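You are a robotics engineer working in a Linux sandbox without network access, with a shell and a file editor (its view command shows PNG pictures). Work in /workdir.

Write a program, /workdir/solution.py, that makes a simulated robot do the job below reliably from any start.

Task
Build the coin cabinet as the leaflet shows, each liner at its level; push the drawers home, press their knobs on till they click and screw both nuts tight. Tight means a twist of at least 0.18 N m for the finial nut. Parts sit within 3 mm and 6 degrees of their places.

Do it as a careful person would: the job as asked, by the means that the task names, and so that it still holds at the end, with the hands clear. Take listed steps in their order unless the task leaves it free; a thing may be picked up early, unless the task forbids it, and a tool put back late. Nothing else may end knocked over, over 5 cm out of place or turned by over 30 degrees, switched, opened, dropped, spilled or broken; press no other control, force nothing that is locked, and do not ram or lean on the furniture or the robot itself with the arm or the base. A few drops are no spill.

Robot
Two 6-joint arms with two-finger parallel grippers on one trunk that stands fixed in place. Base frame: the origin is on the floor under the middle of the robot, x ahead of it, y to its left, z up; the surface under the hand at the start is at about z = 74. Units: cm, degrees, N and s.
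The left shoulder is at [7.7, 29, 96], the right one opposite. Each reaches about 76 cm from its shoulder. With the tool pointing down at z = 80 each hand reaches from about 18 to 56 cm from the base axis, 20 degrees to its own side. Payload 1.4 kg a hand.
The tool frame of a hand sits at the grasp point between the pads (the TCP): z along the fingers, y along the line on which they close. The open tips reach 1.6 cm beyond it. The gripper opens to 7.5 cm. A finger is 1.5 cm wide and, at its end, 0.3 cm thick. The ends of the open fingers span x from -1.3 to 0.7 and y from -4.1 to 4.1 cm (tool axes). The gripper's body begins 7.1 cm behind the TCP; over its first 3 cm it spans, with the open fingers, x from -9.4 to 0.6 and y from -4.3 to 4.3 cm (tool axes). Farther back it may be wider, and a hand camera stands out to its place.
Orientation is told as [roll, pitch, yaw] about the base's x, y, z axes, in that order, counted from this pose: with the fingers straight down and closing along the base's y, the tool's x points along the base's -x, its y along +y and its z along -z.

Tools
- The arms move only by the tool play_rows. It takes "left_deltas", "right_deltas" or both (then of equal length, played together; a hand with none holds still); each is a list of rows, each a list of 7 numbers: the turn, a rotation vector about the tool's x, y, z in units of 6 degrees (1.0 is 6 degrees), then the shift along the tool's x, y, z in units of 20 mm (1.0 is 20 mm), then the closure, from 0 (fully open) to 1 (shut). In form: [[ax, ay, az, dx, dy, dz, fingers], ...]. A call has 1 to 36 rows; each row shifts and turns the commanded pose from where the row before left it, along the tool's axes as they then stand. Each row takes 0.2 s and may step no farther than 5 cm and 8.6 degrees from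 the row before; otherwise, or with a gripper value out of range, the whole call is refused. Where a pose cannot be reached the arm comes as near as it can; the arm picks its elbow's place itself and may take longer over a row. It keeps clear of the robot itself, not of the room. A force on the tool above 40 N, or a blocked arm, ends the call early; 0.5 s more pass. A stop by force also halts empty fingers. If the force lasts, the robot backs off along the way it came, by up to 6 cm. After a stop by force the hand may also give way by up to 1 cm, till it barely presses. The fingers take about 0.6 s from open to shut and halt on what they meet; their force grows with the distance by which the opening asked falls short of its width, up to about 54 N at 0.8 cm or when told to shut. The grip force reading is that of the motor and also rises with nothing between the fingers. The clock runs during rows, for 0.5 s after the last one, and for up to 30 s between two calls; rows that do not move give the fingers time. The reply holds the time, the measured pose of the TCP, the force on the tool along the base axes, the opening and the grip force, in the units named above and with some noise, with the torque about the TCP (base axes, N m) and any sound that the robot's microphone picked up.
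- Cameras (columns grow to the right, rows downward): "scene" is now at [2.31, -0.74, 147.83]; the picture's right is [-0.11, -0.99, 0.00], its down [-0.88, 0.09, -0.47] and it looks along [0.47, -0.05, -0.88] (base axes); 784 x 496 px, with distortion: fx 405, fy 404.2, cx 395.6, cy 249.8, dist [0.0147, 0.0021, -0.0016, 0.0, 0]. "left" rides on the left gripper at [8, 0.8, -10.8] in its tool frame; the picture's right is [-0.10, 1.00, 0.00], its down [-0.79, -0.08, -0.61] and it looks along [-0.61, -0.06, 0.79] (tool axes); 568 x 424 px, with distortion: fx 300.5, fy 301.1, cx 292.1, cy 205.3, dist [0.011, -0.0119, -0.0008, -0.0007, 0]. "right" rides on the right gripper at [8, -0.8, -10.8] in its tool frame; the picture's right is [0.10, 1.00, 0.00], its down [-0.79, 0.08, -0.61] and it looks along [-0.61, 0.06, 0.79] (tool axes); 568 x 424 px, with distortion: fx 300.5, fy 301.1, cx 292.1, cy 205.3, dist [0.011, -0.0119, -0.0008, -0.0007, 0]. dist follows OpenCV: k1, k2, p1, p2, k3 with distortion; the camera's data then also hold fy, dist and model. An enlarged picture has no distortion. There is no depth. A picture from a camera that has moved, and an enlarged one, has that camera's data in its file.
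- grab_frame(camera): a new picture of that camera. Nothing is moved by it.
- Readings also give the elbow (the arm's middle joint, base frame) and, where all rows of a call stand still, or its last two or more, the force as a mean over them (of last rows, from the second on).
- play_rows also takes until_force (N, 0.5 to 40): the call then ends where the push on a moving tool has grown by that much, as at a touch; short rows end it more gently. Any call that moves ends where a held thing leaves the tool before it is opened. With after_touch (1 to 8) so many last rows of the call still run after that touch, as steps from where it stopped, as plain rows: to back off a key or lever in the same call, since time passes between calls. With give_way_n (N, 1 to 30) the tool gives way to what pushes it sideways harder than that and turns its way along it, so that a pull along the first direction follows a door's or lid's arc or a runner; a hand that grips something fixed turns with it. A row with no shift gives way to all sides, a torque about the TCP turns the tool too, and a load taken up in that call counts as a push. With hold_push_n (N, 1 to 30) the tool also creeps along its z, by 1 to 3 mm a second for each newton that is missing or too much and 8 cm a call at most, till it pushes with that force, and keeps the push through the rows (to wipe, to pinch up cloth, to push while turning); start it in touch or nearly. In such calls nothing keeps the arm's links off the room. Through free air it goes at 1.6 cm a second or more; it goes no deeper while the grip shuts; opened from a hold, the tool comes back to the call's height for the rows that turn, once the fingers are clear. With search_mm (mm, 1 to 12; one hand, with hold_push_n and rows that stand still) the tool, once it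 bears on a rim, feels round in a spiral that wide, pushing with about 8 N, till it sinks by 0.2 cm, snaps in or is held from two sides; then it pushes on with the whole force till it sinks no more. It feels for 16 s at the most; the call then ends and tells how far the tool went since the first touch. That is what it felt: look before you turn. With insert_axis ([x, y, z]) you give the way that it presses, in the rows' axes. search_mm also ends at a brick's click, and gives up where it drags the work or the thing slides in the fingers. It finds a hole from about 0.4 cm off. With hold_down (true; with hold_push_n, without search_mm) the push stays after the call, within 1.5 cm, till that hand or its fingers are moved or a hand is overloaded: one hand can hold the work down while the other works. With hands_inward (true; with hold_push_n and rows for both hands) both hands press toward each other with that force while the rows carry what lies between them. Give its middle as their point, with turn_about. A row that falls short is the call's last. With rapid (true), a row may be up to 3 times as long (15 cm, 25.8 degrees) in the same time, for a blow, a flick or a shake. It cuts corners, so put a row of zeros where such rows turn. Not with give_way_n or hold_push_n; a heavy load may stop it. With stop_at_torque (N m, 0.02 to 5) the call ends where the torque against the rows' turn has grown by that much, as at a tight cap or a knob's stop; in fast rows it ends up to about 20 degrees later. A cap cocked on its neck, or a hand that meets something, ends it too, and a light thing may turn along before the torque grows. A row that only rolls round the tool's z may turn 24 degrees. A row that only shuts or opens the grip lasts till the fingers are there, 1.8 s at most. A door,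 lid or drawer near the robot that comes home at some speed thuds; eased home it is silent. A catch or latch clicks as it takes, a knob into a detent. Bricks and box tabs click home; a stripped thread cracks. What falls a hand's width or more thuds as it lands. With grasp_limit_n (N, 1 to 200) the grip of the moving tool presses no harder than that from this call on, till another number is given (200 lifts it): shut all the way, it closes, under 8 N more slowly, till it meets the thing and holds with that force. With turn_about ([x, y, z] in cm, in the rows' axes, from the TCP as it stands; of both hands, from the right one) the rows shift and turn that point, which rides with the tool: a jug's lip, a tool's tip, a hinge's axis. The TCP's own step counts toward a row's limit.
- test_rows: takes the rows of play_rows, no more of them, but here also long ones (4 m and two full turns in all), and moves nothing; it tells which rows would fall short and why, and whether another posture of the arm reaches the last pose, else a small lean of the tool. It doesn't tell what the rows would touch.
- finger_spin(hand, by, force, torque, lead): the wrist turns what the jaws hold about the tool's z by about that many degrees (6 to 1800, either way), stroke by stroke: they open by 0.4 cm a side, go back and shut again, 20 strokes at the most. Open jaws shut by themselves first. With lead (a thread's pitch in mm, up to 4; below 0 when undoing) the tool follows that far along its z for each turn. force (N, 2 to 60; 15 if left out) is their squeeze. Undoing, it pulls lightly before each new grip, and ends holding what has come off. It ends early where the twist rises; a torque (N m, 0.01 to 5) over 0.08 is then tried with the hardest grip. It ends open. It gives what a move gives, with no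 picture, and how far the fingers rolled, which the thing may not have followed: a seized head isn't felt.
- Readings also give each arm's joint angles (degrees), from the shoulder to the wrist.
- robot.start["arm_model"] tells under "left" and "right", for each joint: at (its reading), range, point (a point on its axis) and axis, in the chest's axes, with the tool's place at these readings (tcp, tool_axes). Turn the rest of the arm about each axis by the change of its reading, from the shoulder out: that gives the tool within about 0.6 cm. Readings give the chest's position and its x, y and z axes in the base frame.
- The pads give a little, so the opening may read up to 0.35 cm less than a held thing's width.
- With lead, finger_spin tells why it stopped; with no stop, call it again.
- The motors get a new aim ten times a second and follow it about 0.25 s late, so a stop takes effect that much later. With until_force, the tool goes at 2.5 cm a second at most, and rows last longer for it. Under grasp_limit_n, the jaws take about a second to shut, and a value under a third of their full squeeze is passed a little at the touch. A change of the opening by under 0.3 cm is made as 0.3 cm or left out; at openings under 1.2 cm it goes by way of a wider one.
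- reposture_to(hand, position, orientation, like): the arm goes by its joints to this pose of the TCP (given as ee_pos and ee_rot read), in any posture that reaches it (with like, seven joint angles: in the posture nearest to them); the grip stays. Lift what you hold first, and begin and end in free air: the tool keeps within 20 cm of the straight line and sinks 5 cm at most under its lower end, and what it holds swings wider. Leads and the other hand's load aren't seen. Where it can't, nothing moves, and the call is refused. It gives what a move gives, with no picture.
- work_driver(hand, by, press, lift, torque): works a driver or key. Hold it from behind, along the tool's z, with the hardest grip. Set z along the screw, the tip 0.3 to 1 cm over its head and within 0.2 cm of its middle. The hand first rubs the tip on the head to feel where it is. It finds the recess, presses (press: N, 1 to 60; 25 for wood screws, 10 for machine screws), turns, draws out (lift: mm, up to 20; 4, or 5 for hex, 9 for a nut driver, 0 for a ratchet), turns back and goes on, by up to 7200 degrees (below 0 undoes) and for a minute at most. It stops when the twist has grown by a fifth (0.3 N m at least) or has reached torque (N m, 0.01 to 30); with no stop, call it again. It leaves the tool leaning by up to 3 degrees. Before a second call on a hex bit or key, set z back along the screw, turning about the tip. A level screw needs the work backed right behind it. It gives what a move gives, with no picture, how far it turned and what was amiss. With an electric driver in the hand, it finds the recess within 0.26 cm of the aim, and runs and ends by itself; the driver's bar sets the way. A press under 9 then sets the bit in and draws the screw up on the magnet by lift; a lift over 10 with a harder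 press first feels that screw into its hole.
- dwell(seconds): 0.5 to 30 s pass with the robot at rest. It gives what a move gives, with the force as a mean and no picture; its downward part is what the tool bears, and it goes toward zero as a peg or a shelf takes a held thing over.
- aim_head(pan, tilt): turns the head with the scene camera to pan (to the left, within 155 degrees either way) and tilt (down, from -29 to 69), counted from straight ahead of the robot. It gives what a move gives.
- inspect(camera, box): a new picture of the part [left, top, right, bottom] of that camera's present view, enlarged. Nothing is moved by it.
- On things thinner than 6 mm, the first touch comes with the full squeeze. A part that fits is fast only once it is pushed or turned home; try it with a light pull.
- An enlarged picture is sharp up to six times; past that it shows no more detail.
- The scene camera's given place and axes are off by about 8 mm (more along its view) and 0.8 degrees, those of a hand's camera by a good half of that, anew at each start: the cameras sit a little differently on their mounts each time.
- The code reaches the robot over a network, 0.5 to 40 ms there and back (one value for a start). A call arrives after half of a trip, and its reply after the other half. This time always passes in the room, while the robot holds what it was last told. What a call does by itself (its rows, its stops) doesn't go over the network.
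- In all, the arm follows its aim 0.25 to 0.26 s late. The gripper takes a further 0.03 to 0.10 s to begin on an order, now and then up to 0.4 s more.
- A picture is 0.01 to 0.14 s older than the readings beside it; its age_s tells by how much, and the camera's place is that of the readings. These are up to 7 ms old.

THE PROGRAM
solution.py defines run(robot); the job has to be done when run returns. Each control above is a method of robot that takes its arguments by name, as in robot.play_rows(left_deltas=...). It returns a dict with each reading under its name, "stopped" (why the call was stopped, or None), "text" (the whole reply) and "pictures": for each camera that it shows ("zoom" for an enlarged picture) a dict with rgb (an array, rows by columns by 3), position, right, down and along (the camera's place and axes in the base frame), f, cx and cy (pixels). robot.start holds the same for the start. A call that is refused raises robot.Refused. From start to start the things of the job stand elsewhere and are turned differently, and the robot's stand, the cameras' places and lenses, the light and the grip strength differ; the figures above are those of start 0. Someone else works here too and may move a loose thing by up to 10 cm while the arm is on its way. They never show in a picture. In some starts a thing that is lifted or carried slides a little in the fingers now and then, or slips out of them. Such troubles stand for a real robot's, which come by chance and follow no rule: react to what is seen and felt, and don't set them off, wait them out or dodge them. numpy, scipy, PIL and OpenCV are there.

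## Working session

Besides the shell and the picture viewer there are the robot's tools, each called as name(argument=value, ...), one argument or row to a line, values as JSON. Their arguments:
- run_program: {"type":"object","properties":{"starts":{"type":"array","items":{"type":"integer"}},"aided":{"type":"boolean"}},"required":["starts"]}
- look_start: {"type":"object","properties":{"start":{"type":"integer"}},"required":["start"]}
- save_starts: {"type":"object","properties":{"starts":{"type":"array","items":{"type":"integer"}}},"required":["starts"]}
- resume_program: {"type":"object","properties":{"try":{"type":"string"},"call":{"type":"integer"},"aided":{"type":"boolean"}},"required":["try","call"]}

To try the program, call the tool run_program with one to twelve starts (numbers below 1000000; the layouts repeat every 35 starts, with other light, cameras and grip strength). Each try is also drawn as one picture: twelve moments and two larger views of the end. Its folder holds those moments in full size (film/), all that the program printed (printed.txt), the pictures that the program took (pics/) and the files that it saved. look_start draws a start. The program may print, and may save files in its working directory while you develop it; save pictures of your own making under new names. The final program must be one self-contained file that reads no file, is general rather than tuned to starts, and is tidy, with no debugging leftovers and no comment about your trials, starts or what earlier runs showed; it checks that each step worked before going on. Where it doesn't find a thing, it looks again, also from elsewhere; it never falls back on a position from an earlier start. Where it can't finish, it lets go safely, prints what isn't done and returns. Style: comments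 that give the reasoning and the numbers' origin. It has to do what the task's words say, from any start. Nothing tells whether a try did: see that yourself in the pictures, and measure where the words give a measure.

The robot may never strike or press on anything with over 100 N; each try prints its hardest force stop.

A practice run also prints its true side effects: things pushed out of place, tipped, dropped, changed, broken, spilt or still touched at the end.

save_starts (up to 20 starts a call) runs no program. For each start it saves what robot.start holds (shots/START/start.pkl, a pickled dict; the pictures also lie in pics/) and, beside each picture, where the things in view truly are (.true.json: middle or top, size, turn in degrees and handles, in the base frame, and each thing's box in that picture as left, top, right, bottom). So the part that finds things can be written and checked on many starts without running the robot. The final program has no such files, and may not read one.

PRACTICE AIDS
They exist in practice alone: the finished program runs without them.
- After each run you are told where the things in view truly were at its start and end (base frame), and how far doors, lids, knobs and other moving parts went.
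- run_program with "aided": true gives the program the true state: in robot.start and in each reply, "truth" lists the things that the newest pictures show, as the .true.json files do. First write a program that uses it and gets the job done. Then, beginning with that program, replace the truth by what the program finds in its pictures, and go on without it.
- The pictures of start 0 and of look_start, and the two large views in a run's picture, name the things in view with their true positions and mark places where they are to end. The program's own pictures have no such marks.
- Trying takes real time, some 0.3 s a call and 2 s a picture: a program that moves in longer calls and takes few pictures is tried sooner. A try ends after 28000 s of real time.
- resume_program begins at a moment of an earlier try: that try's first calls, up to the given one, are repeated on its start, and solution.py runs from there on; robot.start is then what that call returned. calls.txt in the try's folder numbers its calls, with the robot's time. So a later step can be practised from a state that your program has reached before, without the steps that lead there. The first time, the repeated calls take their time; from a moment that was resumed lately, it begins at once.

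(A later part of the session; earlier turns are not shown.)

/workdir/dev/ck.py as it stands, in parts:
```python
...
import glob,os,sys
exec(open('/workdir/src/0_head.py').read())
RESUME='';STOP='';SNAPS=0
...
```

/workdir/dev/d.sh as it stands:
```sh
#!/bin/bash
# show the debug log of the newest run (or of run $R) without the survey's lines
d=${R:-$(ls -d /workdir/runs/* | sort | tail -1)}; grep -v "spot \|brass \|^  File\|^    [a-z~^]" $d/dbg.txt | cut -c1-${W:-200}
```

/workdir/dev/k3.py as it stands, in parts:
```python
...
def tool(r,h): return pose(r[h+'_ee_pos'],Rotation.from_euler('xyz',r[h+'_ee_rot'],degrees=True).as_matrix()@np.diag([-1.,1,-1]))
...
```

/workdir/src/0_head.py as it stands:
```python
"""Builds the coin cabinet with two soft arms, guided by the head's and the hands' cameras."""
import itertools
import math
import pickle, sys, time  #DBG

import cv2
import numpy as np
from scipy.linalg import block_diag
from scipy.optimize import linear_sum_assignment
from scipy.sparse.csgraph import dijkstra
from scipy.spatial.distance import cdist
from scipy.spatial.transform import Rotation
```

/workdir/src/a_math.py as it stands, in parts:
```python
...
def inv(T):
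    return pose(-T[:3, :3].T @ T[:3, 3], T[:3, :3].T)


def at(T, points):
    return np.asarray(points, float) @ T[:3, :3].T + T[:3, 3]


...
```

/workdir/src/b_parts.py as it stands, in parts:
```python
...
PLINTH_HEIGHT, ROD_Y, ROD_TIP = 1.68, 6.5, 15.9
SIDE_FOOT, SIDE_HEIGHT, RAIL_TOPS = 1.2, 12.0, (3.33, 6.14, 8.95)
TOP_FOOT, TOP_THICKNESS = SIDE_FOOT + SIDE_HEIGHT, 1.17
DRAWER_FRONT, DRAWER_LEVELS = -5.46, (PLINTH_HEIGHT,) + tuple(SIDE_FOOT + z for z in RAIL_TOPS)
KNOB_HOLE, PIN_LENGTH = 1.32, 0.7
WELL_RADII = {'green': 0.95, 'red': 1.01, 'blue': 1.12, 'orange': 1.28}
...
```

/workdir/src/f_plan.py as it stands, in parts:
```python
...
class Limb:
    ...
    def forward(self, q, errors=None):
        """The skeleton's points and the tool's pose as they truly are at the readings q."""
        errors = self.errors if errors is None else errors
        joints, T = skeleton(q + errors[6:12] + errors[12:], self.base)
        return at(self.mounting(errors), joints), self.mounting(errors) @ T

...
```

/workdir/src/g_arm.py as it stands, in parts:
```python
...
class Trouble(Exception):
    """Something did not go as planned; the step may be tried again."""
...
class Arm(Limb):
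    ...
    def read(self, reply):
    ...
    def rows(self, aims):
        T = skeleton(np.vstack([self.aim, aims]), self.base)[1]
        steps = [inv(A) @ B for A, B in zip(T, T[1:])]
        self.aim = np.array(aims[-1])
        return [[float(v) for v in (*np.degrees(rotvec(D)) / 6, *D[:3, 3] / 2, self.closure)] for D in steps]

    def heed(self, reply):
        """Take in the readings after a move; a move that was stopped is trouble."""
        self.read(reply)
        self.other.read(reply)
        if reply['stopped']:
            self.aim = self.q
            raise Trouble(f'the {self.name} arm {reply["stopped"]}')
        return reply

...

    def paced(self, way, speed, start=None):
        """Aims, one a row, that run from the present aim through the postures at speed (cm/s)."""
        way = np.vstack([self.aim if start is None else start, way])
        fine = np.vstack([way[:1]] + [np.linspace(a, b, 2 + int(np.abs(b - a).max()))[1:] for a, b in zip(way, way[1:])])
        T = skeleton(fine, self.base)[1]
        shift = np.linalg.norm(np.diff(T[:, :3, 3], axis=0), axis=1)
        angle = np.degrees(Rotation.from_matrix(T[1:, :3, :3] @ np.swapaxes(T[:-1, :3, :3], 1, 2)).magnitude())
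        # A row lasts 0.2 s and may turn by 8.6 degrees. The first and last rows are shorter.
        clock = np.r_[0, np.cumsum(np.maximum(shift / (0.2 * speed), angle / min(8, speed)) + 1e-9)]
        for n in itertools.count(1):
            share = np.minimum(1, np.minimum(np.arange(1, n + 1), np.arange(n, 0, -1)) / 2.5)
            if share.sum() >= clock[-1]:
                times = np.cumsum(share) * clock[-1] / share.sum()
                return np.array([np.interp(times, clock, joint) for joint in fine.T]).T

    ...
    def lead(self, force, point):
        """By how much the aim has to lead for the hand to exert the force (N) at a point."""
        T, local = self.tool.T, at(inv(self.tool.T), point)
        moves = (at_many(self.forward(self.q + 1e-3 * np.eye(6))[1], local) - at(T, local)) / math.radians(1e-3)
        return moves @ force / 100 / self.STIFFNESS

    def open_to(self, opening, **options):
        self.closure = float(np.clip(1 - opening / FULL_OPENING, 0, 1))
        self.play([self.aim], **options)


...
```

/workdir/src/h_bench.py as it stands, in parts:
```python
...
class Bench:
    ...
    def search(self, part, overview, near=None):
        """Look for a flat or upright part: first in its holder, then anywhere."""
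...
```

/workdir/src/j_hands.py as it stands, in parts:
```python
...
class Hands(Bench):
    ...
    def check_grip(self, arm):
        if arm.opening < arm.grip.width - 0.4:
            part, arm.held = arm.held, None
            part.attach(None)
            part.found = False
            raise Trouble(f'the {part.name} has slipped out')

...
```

```bash
cd /workdir && cat src/c_vision.py
```

```text
# ---------------------------------------------------------------------------
# Seeing: the known shapes are laid over the pictures and pulled onto the edges in them.
# ---------------------------------------------------------------------------
class Body:
    """A part, a hand or a camera: a pose in its parent's frame and how well that is known."""

    def __init__(self, name, shape=None, T=None, cov=None, parent=None):
        self.name, self.shape, self.parent = name, shape, parent
        self.T = np.eye(4) if T is None else T
        self.cov = spread(1, 3) if cov is None else cov

    @property
    def world(self):
        return self.T if self.parent is None else self.parent.world @ self.T

    def attach(self, parent):
        world = self.world
        self.parent = parent
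        self.T = world if parent is None else inv(parent.world) @ world

    def lineage(self):
        return [self] + ([] if self.parent is None else self.parent.lineage())


def camera_pose(picture):
    axes = np.column_stack([picture['right'], picture['down'], picture['along']])
    return pose(picture['position'], Rotation.from_matrix(axes).as_matrix())


class View:
    """One picture with its lens. The camera is a Body, so that a fit can correct it."""

    def __init__(self, picture, camera):
        self.camera = camera
        self.rgb = np.ascontiguousarray(picture['rgb'])
        self.size = np.array(self.rgb.shape[1::-1])
        self.f = np.array([picture['f'], picture.get('fy', picture['f'])], float)
        self.centre = np.array([picture['cx'], picture['cy']], float) + PIXEL_CENTRE
        self.dist = np.array(picture.get('dist', np.zeros(5)), float)
        # A soft logarithm makes an edge in shadow count like one in the light.
        self.tone = np.log(cv2.GaussianBlur(self.rgb.astype(np.float32), (0, 0), 0.7) + 25.0)
        self.usable = np.zeros(self.rgb.shape[:2], np.uint8)
        self.usable[3:-5, 3:-3] = 1

    def project(self, points):
        """Pixels and depths of points in the base frame."""
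        c = at(inv(self.camera.world), points)
        depth = c[..., 2]
        x, y = (np.clip(c[..., i] / np.maximum(depth, 0.1), -2, 2) for i in (0, 1))
        k1, k2, p1, p2, k3 = self.dist
        r2 = np.minimum(x * x + y * y, 2.5)
        radial = 1 + r2 * (k1 + r2 * (k2 + r2 * k3))
        xd = x * radial + 2 * p1 * x * y + p2 * (r2 + 2 * x * x)
        yd = y * radial + p1 * (r2 + 2 * y * y) + 2 * p2 * x * y
        return np.stack([xd, yd], -1) * self.f + self.centre, depth

    def rays(self, pixels):
        K = np.array([[self.f[0], 0, self.centre[0]], [0, self.f[1], self.centre[1]], [0, 0, 1]])
        xy = cv2.undistortPoints(np.asarray(pixels, float).reshape(-1, 1, 2), K, self.dist)[:, 0]
        return unit(np.c_[xy, np.ones(len(xy))]) @ self.camera.world[:3, :3].T

    def on_level(self, pixels, z):
        """Where the rays through these pixels meet the level z."""
        d, eye = self.rays(pixels), self.camera.world[:3, 3]
        return eye + d * ((z - eye[2]) / d[:, 2:])

    def shows(self, pixels):
        px = np.rint(pixels).astype(int)
        ok = np.all((px >= 0) & (px < self.size), axis=-1)
        px = np.clip(px, 0, self.size - 1)
        return ok & (self.usable[px[..., 1], px[..., 0]] > 0)

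    def cover(self, points):
        """Leave out the part of the picture that a solid with these corners takes up."""
        fill_hull(self.usable, self.project(points)[0], 0)

    def cover_balls(self, centres, radii):
        sight = unit(centres - self.camera.world[:3, 3])
        u = unit(np.cross(sight, self.camera.world[:3, 1]))
        angles = np.linspace(0, 2 * np.pi, 10, endpoint=False)[:, None, None]
        pixels, depths = self.project(centres + (1.1 * radii + 0.2)[:, None] * (np.cos(angles) * u + np.sin(angles) * np.cross(sight, u)))
        for k in np.flatnonzero(depths.min(0) > 1):
            fill_hull(self.usable, pixels[:, k], 0)

    def sample(self, image, pixels):
        grid = np.asarray(pixels, np.float32)
        shape = grid.shape[:-1]
        grid = grid.reshape(shape[0], -1, 2)
        out = cv2.remap(image, grid[..., 0], grid[..., 1], cv2.INTER_LINEAR, borderMode=cv2.BORDER_REPLICATE)
        return out.reshape(shape + image.shape[2:])


def hidden(points, eye, bodies):
    """Which points are cut off from the eye by a solid of one of the bodies."""
    out = np.zeros(len(points), bool)
    start = points + 0.04 * unit(eye - points)
    for body in bodies:
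        back = inv(body.world)
        p = at(back, start)
        d = at(back, eye) - p
        d[np.abs(d) < 1e-9] = 1e-9
        lo, hi = body.shape.bounds
        a, b = (lo - p) / d, (hi - p) / d
        near = np.flatnonzero(~out & (np.maximum(np.minimum(a, b).max(1), 0) < np.minimum(np.maximum(a, b).min(1), 1)))
        if len(near):
            p, d = p[near, None], d[near, None]
            a, b = (body.shape.lo + 0.005 - p) / d, (body.shape.hi - 0.005 - p) / d
            out[near] = (np.maximum(np.minimum(a, b).max(2), 0) < np.minimum(np.maximum(a, b).min(2), 1)).any(1)
    return out


class Trace:
    """The visible outline of one body in one view, with the picture's edges across it."""

    def __init__(self, view, body, blockers, reach):
        self.view, self.body, self.reach = view, body, reach
        T, eye = body.world, view.camera.world[:3, 3]
        local, along = body.shape.outline(at(inv(T), eye))
        points = at(T, local)
        px, depth = view.project(points)
        step = view.project(at(T, local + 0.02 * along))[0] - px
        length = np.linalg.norm(step, axis=1)
        per_cm = view.f[0] / np.maximum(depth, 1)
        # Edges seen end on tell nothing, and samples nearer than 3 pixels tell the same.
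        keep = (depth > 2) & view.shows(px) & (length > 0.005 * per_cm)
        share = np.minimum(length / 0.02 * body.shape.step / 3.0, 1)
        keep &= np.diff(np.floor(np.cumsum(share)), prepend=0) > 0
        self.index = np.flatnonzero(keep)
        blockers = [b for b in blockers if b is not body or not isinstance(b.shape, Turned)]
        if len(self.index):
            self.index = self.index[~hidden(points[self.index], eye, blockers)]
        self.local, self.pixels = local[self.index], px[self.index]
        self.noise = np.hypot(EDGE_NOISE, SHAPE_ERROR * per_cm[self.index])
        self.count = len(self.index)
        if self.count:
            tangent = unit(step[self.index])
            self.normal = tangent[:, ::-1] * (1, -1)
            if reach:
                self.read_edges(tangent)

    def read_edges(self, tangent):
        view = self.view
        across = np.arange(-self.reach - 3, self.reach + 4)
        line = self.pixels[:, None] + across[:, None] * self.normal[:, None]
        strip = line[:, :, None] + np.arange(-2, 3)[:, None] * tangent[:, None, None]
        tone = view.sample(view.tone, strip).mean(2)
        slope = (tone[:, 2:] - tone[:, :-2]) / 2
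        grey = slope.mean(2, keepdims=True)
        # A change of hue counts more than one of brightness, which grain and shadows also make.
        power = np.sqrt(grey[..., 0] ** 2 + 2 * ((slope - grey) ** 2).sum(2))
        left, mid, right = power[:, 1:-3], power[:, 2:-2], power[:, 3:-1]
        crisp = mid - 0.7 * np.minimum(power[:, :-4], power[:, 4:])
        peak = (mid > left) & (mid >= right) & view.shows(line[:, 3:-3])
        self.strength = np.where(peak, np.clip((crisp - 0.006) / 0.03, 0, 1), 0)
        self.offset = across[3:-3] + 0.5 * (left - right) / np.minimum(left - 2 * mid + right, -1e-9) * peak

    def moved(self):
        """How far each sample now lies across its edge from where the picture was read."""
        return ((self.view.project(at(self.body.world, self.local))[0] - self.pixels) * self.normal).sum(1)

    def slopes(self, free):
        """Derivatives of moved() by the twists of the free bodies."""
        view = self.view
        points = at(self.body.world, self.local)
        cam = view.camera.world
        c = at(inv(cam), points)
        n = self.normal * view.f
        g = (np.c_[n, -(n * c[:, :2]).sum(1) / c[:, 2]] / c[:, 2:]) @ cam[:3, :3].T
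        J = np.zeros((self.count, 6 * len(free)))
        carried, carrying = self.body.lineage(), view.camera.lineage()
        for i, body in enumerate(free):
            sign = (body in carried) - (body in carrying)
            if sign:
                axes = np.eye(3) if body.parent is None else body.parent.world[:3, :3]
                J[:, 6 * i:6 * i + 6] = sign * np.c_[g @ axes, np.cross(points - body.world[:3, 3], g) @ axes]
        return J

    def match(self, width):
        """Per sample, the way to the likeliest edge within about width pixels, and its weight."""
        way = self.offset - self.moved()[:, None]
        merit = self.strength * np.exp(-0.5 * (way / width) ** 2)
        best = merit.argmax(1)
        rows = np.arange(self.count)
        return way[rows, best], merit[rows, best]

    def commit(self):
        """Forget all edges but the ones on which the samples lie now."""
        way = np.abs(self.offset - self.moved()[:, None]) + 99 * (self.strength == 0)
        self.strength = self.strength * ((way == way.min(1, keepdims=True)) & (way < 1.2 + self.noise[:, None]))


def coarse_search(traces, free, prior, rng):
    """The twist, drawn from the prior, under which most samples fall on edges."""
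    J = np.vstack([t.slopes(free) for t in traces])
    reach = traces[0].reach
    strength = np.vstack([t.strength for t in traces]).astype(np.float32)
    pick = rng.permutation(len(J))[:500]
    J, strength = J[pick], strength[pick]
    root = np.linalg.cholesky(prior)
    # Search along the few directions of the prior that move the outline most.
    _, gain, basis = np.linalg.svd(J @ root / math.sqrt(len(J)), full_matrices=False)
    basis = basis[gain > 0.5]
    if not len(basis):
        return np.zeros(len(prior))
    gain = gain[:len(basis)]
    A = (J @ root @ basis.T).astype(np.float32)
    rows = np.arange(len(J))[:, None] * (2 * reach + 3)
    draws = rng.normal(size=(len(basis), 2500)) * 1.3
    draws[:, 0] = 0
    for width in np.geomspace(max(reach / 8, 1.2), 1.0, 5):
        ridge = np.zeros_like(strength)
        for k in range(-int(3 * width), int(3 * width) + 1):
            moved = np.roll(strength, k, 1)
            moved[:, :max(k, 0)] = moved[:, moved.shape[1] + min(k, 0):] = 0
            ridge = np.maximum(ridge, moved * math.exp(-0.5 * (k / width) ** 2))
        ridge = np.pad(ridge, ((0, 0), (1, 1))).ravel()
        cols = np.clip(np.rint(A @ draws.astype(np.float32)).astype(int) + reach + 1, 0, 2 * reach + 2)
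        score = ridge[rows + cols].mean(0) - 0.002 * (draws ** 2).sum(0)
        elite = draws[:, np.argsort(-score)[:40]]
        draws = np.repeat(elite, 25, 1)
        draws += rng.normal(size=draws.shape) * np.minimum(0.7 * width / gain, 0.6)[:, None]
        draws[:, ::25] = elite
    return root @ basis.T @ elite[:, 0]


def doubt_of(bodies):
    return block_diag(*[b.cov + 1e-12 * np.eye(6) for b in bodies])


def nudge_all(bodies, twist):
    for i, body in enumerate(bodies):
        body.T = nudged(body.T, twist[6 * i:6 * i + 6])


def refine(traces, free, start, widths):
    """Least squares on the traces' matches, and on the free bodies' poses as they were at the start.

    Each free body gets its new covariance as .found_cov.
    """
    info = np.linalg.inv(doubt_of(free))
    for width in widths:
        off = np.concatenate([gap(b.T, T) for b, T in zip(free, start)])
        H, pull = info.copy(), -info @ off
        for t in traces:
            way, weight = t.match(width)
            J = t.slopes(free)
            # Neighbouring samples share their errors: a trace counts as 30 samples at most.
            weight = weight * min(1, 30 / t.count) / t.noise ** 2
            H += J.T @ (J * weight[:, None])
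            pull += J.T @ (way * weight)
        nudge_all(free, np.linalg.solve(H, pull))
    cov = np.linalg.inv(H)
    for i, body in enumerate(free):
        body.found_cov = cov[6 * i:6 * i + 6, 6 * i:6 * i + 6]


def fit(views, seen, free, blockers, searches=None):
    """Correct the poses of the free bodies so that the seen ones lie on the views' edges.

    searches lists pairs like (seen, free) for which a coarse search comes first. Returns the traces.
    """
    rng = np.random.default_rng(0)
    start = [b.T for b in free]

    def trace(bodies, reach):
        traces = [Trace(v, b, blockers, reach) for v in views for b in bodies]
        return [t for t in traces if t.count >= 3]

    for shown, moved in [(seen, free)] if searches is None else searches:
        traces = trace(shown, 0)
        if traces:
            J = np.vstack([t.slopes(moved) for t in traces])
            doubt = np.percentile(np.sqrt(((J @ doubt_of(moved)) * J).sum(1)), 85)
            if doubt > 1.0:
                traces = trace(shown, int(np.clip(3 * doubt + 2, 5, 70)))
                nudge_all(moved, coarse_search(traces, moved, doubt_of(moved), rng))
    for widths in ((2.5, 2.0, 1.5), (1.5, 1.0, 1.0, 0.8, 0.8)):
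        traces = trace(seen, 6)
        refine(traces, free, start, widths)
    return traces


def support(traces, bodies):
    """The share of the bodies' visible outline that lies on edges, and the number of samples that do."""
    good = total = 0
    for t in traces:
        if t.body in bodies:
            way, weight = t.match(0.7 + 0.7 * t.noise[:, None])
            good, total = good + int(((np.abs(way) < 0.8 + t.noise) & (weight > 0.15)).sum()), total + t.count
    return good / max(total, 1), good
```

```bash
cd /workdir && ls runs | tail -5; ls runs/019_start0; ls v | head -50; W=220 dev/d.sh | grep -v "   step" | tail -40
```

```text
015_start0
016_start0
017_start0
018_start0
019_start0
calls.txt
ck_back.pkl
ck_left_side.pkl
ck_plinth.pkl
ck_right_side.pkl
ck_survey.pkl
dbg.txt
film
film.png
pics
printed.txt
s
solution.py
a.jpg
a.png
b.png
camfit.pkl
lay0.pkl
lay1.pkl
lay10.pkl
lay11.pkl
lay2.pkl
lay3.pkl
lay4.pkl
lay5.pkl
lay6.pkl
lay7.pkl
lay8.pkl
lay9.pkl
m0.png
m12.png
m18.png
m24.png
m30.png
m6.png
o1.txt
o2.txt
state.pkl
      left side [ 0.17 -0.14  0.05 -0.92 -0.08  0.27] 0.92/217 0.77/240 0.86/176 | 86 98 98 0 90 80 97
 placed left side [ 0.06  0.01  0.14 -0.48 -0.09  0.2 ]
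=== CHECKPOINT right side call 135 real 100 t 140.0
TAKE right side right score -0.7 tcp [-4.53  0.   10.92] z [ 0.87  0.   -0.5 ] x [-0.5   0.   -0.87] skew False to [43.05 -7.92 75.2 ] 0
travel left 2 legs to [ 24.53  33.36 112.83] [ 10. -30.  95.  80.   0.   0.] lag [ 0.75 -0.09 -0.37  0.76 -0.77  0.94]
travel right 2 legs to [52.43 10.37 87.69] [ 31.  58.  56.  23.  48. -41.] lag [-0.21  1.01 -2.35  2.06 -0.2  -0.57]
 look #13 c140 True right [-0.07 -0.15 -0.17 -0.91  0.1  -0.25] 
      right side [ 0.01 -0.01 -0.04 -0.   -0.   -0.09] 0.95/111 0.98/977 | 97 82 79 89 92 87 0
 at grip, miss [-0.07 -0.03 -0.07 -0.09  0.13 -0.2 ] opening 3.12
 closed 1.34 [-0.11  0.01 -0.01 -0.18  0.03 -0.17]
PUT right side right [42.98 -7.86 75.11] 0
travel right 2 legs to [ 38.07  -8.15 101.88] [ 48.  -7. 118.  18. -38.  28.] lag [ 0.38  0.76 -0.68 -0.19 -1.15  0.84]
 watch left from [ 6.1  18.3   4.53] sine 0.99 [np.float64(0.56), np.float64(0.76)]
travel left 1 legs to [42.73 -1.51 93.34] [-29.  21. 107.  12. -50.  85.] lag [ 0.02  0.43 -0.48  0.21 -0.2   0.76]
 look #14 c155 True right [-0.16  0.12 -0.05 -0.09  0.26  0.47] left [ 0.26 -0.05 -0.09  0.33 -0.38  0.45] 
      plinth [ 0.04 -0.02  0.   -0.07  0.05  0.12] 0.00/0 0.97/200 0.92/144 
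      right side [-0.26 -0.1  -0.22  0.47 -1.02 -0.14] 0.98/89 0.89/654 0.00/0 | 91 100 85 88 84 79 74
  line up: miss 0.80 [-0.65  0.02  0.39 -0.21 -0.24  1.06]
 look #15 c160 True right [-0.05  0.1   0.02  0.15  0.02  0.2 ] left [ 0.01 -0.04 -0.02 -0.03 -0.04  0.02] 
      plinth [ 0.02 -0.02  0.    0.    0.04 -0.02] 0.00/0 0.96/196 0.95/129 
      right side [-0.01  0.01 -0.02 -0.12 -0.2  -0.14] 0.98/137 0.88/708 0.00/0 | 90 100 86 89 88 79 73
  line up: miss 0.21 [-0.01  0.17 -0.01  0.03 -0.38  0.3 ]
   wiggle 0.60: 0.07 [-0.47 -0.55  0.   -0.99  0.57  0.27] lag [-0.1  0.5 -0.5  0.3  0.6  0.4] F [-1.4  0.6  3.6]
 look #16 c204 True right [ 0.1  -0.05  0.03  0.46 -0.25 -0.22] left [ 0.    0.08 -0.03 -0.01  0.14  0.05] 
      plinth [-0.3  -0.35  0.01 -0.07  0.02 -0.29] 0.94/112 0.79/55 0.92/48 
      right side [0.36 0.59 0.   0.72 0.12 0.43] 0.97/155 0.98/580 0.78/177 | 78 83 98 88 87 0 0
 placed right side [ 0.   -0.03  0.14 -0.41  0.39  0.94]
=== CHECKPOINT back call 204 real 155 t 217.6
TAKE back left score -2.7 tcp [ 0.   -1.97 10.82] z [ 0.   -0.87 -0.5 ] x [ 0.    0.5  -0.87] skew True to [47.65 -1.65 75.69] 0
travel right 2 legs to [ 24.18 -33.08 112.21] [-10. -30.  95.  80.   0.   0.] lag [-1.27  0.13  0.04 -0.09  1.22 -1.45]
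travel left 2 legs to [56.42 29.8  88.64] [ 14.  56.  55.  69. -62.  98.] lag [ 0.02  1.06 -1.81  0.58 -0.48  0.12]
 look #17 c209 True left [ 0.05 -0.09 -0.02 -0.   -0.11 -0.12] 
      back [ 0.07 -0.22 -0.04 -0.01 -0.64  0.12] 0.97/98 0.91/193 | 75 84 92 94 77 78 83
 at grip, miss [-0.05  0.03 -0.03 -0.02  0.11  0.44] opening 2.30
 closed 0.98 [-0.24 -0.04  0.03  0.19  0.3  -0.09]
      REPLY play_rows stopped in row 6 (left hand): the held thing left the tool; the commanded pose is now the measured one {'stopped in row 6 (left hand)': 'the held thing left the tool; the commanded pose is now the m
Traceback (most recent call last):
<run_path>.Trouble: the left arm stopped in row 6 (left hand): the held thing left the tool; the commanded pose is now the measured one
```

View /workdir/start0/pics/000_scene.png

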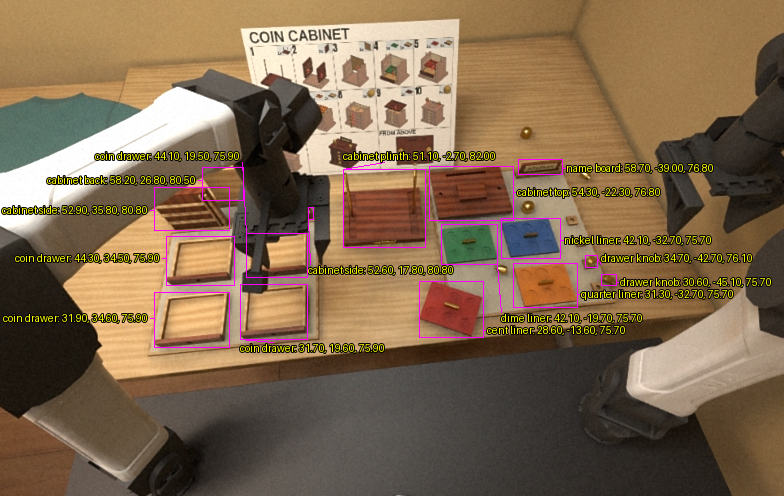

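```bash
cd /workdir && python3 - <<'E'
import re
def sub(f,a,b,n=1):
    s=open(f).read(); assert s.count(a)>=1,(f,a); open(f,'w').write(s.replace(a,b) if n==0 else s.replace(a,b,n))
sub('src/0_head.py','import math\n','import math\nimport re\n')
sub('src/b_parts.py','RAIL_TOPS = 1.2, 12.0','RAIL_TOPS = 1.38, 12.0')
sub('src/b_parts.py','KNOB_HOLE, PIN_LENGTH = 1.32, 0.7','DRAWER_LENGTH, DRAWER_WALL, LINER_SEAT = 9.57, 1.2, (4.94, 0, 0.36)\nKNOB_HOLE, PIN_LENGTH = 1.32, 0.7')
s=open('src/g_arm.py').read()
a=s.index('    def heed(self'); b=s.index('    def paced(')
s=s[:a]+'''    def holds(self):
        """Whether the fingers are still as far apart as the held part is wide; the pads give by up to 0.35 cm."""
        return self.held is not None and self.opening > max(self.grip.width - 0.4, self.grip.width / 3)

    def heed(self, reply):
        """Take in the readings after a move. Returns why it was stopped, if it was."""
        self.read(reply)
        self.other.read(reply)
        if reply['stopped']:
            self.aim = self.q
        return reply['stopped']

    def play(self, aims, **options):
        """Run through the aims, one a row. A stop is trouble, unless the held part has only shifted in the fingers."""
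        while len(aims):
            stopped, done = self.heed(self.robot.play_rows(**{self.name + '_deltas': self.rows(aims[:36])}, **options)), 36
            if stopped:
                row = re.search(r'row (\\d+).*left the tool', stopped)
                if not (row and self.holds()):
                    raise Trouble(f'the {self.name} arm {stopped}')
                done = int(row[1])
            aims = np.vstack([self.paced([aims[done - 1]], 6), *aims[done:]]) if stopped else aims[done:]

'''+s[b:]
s=s.replace('''    def open_to(self''','''    def softness(self, direction, point):
        """By how many cm the point gives way for each newton along the direction."""
        ahead = self.forward(self.q + self.lead(direction, point))[1]
        return (at(ahead @ inv(self.tool.T), point) - point) @ direction

    def open_to(self''')
open('src/g_arm.py','w').write(s)
sub('src/j_hands.py','        if arm.opening < arm.grip.width - 0.4:\n','        if not arm.holds():\n')
E
grep -n "left the tool" -A3 runs/019_start0/dbg.txt | cut -c1-400 | head; tail -5 runs/019_start0/calls.txt | cut -c1-200; cat dev/world.py dev/s1.py
```

```text
246:      REPLY play_rows stopped in row 6 (left hand): the held thing left the tool; the commanded pose is now the measured one {'stopped in row 6 (left hand)': 'the held thing left the tool; the commanded pose is now the measured one'}
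247-Traceback (most recent call last):
248-  File "solution.py", line 2211, in run
249-    step()
--
271:<run_path>.Trouble: the left arm stopped in row 6 (left hand): the held thing left the tool; the commanded pose is now the measured one
272-
211 230.3 s play_rows
212 231.4 s play_rows
213 232.1 s play_rows
214 234.2 s play_rows
215 236.2 s play_rows
exec(open('/workdir/dev/lib.py').read())
def world(i,dx=0,dy=0):
    r=type('R',(),{})(); r.start=pickle.load(open(f'shots/{i}/start.pkl','rb')); B=(Job if 'Job' in globals() else Bench)(r)
    L=pickle.load(open(f'v/lay{i}.pkl','rb'))
    for p in B.parts+list(B.trays.values()): p.found,p.T=L[p.name]; p.T=shifted(p.T,(dx,dy,0))
    B.fixtures['wall']=Body('wall', slab(both(70), (-60, -34.5), (0, 100)),shifted(L['wall'][1],(dx,dy,0)))
    B.fixtures['leaflet']=Body('leaflet', slab((-0.8, 8), both(SHEET[0] / 2 + 1), (0, SHEET[1] + 1)),shifted(L['leaflet'][1],(dx,dy,0)))
    for a in B.arms: a.q=a.aim=np.array([10*a.side,-30,95,80,0,0.]); a.tool.T=a.forward(a.q)[1]
    B.order=['green','red','blue','orange']
    return B
exec(open('/workdir/dev/lib.py').read())
import json
VERB=int(os.environ.get('V',0))
for i in map(int,sys.argv[1:]):
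    r=Fake(glob.glob(f'runs/007_start{i}/log.pkl')[-1]); t=time.time(); B=Bench(r)
    for a in B.arms: a.read(r.read)
    o=B.overview(); t1=time.time(); B.survey(o); ok=B.orient_plinth()
    T=[x for f in glob.glob(f'shots/{i}/pics/*.true.json') for x in json.load(open(f))['things']]
    C=np.array([x['centre'] for x in T]); F=[p for p in B.parts if p.found and p.kind not in('nut','knob')]
    D=np.array([C[np.argmin(np.linalg.norm(C-p.middle,axis=1))]-p.middle for p in F]); A=np.c_[np.ones(len(F)),[p.middle[:2] for p in F]]
    res=D-A@np.linalg.lstsq(A,D,rcond=None)[0]
    print(i,'%.0f+%.0fs'%(t1-t,time.time()-t1),'missing',[p.name for p in B.parts if not p.found],''.join(c[0] for c in B.order or '?'),'plinth',ok,round(yaw_of(B.plinth.T)),'top',round(yaw_of(B.top.T)),'off',D.mean(0),'worst',F[np.abs(res).max(1).argmax()].name,np.abs(res).max().round(2),' '.join('%d'%(p.share*100) for p in B.parts if p.found),flush=True)
    r.V=r.P=None; B.wide=None; pickle.dump({p.name:(p.found,p.T) for p in B.parts+list(B.trays.values())}|{k:(1,b.T) for k,b in B.fixtures.items()},open(f'v/lay{i}.pkl','wb'))
    ims=globals().setdefault('ims',[])
    for p in B.nuts+B.knobs:
        if p.found:
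            v=max(o.views[1:],key=lambda v:-np.abs((v.project(p.middle)[0]-v.size/2)/v.size).max()); c=v.project(p.middle)[0]
            ims.append(cv2.getRectSubPix(draw(v,[p],sc=1),(90,90),tuple(map(float,c))))
        else: ims.append(np.zeros((90,90,3),np.uint8))
    tile(ims,12,'b')
    if VERB: tile([draw(o.views[k],B.things(),sc=1) for k in(2,3,5,6)],2,'a')
```

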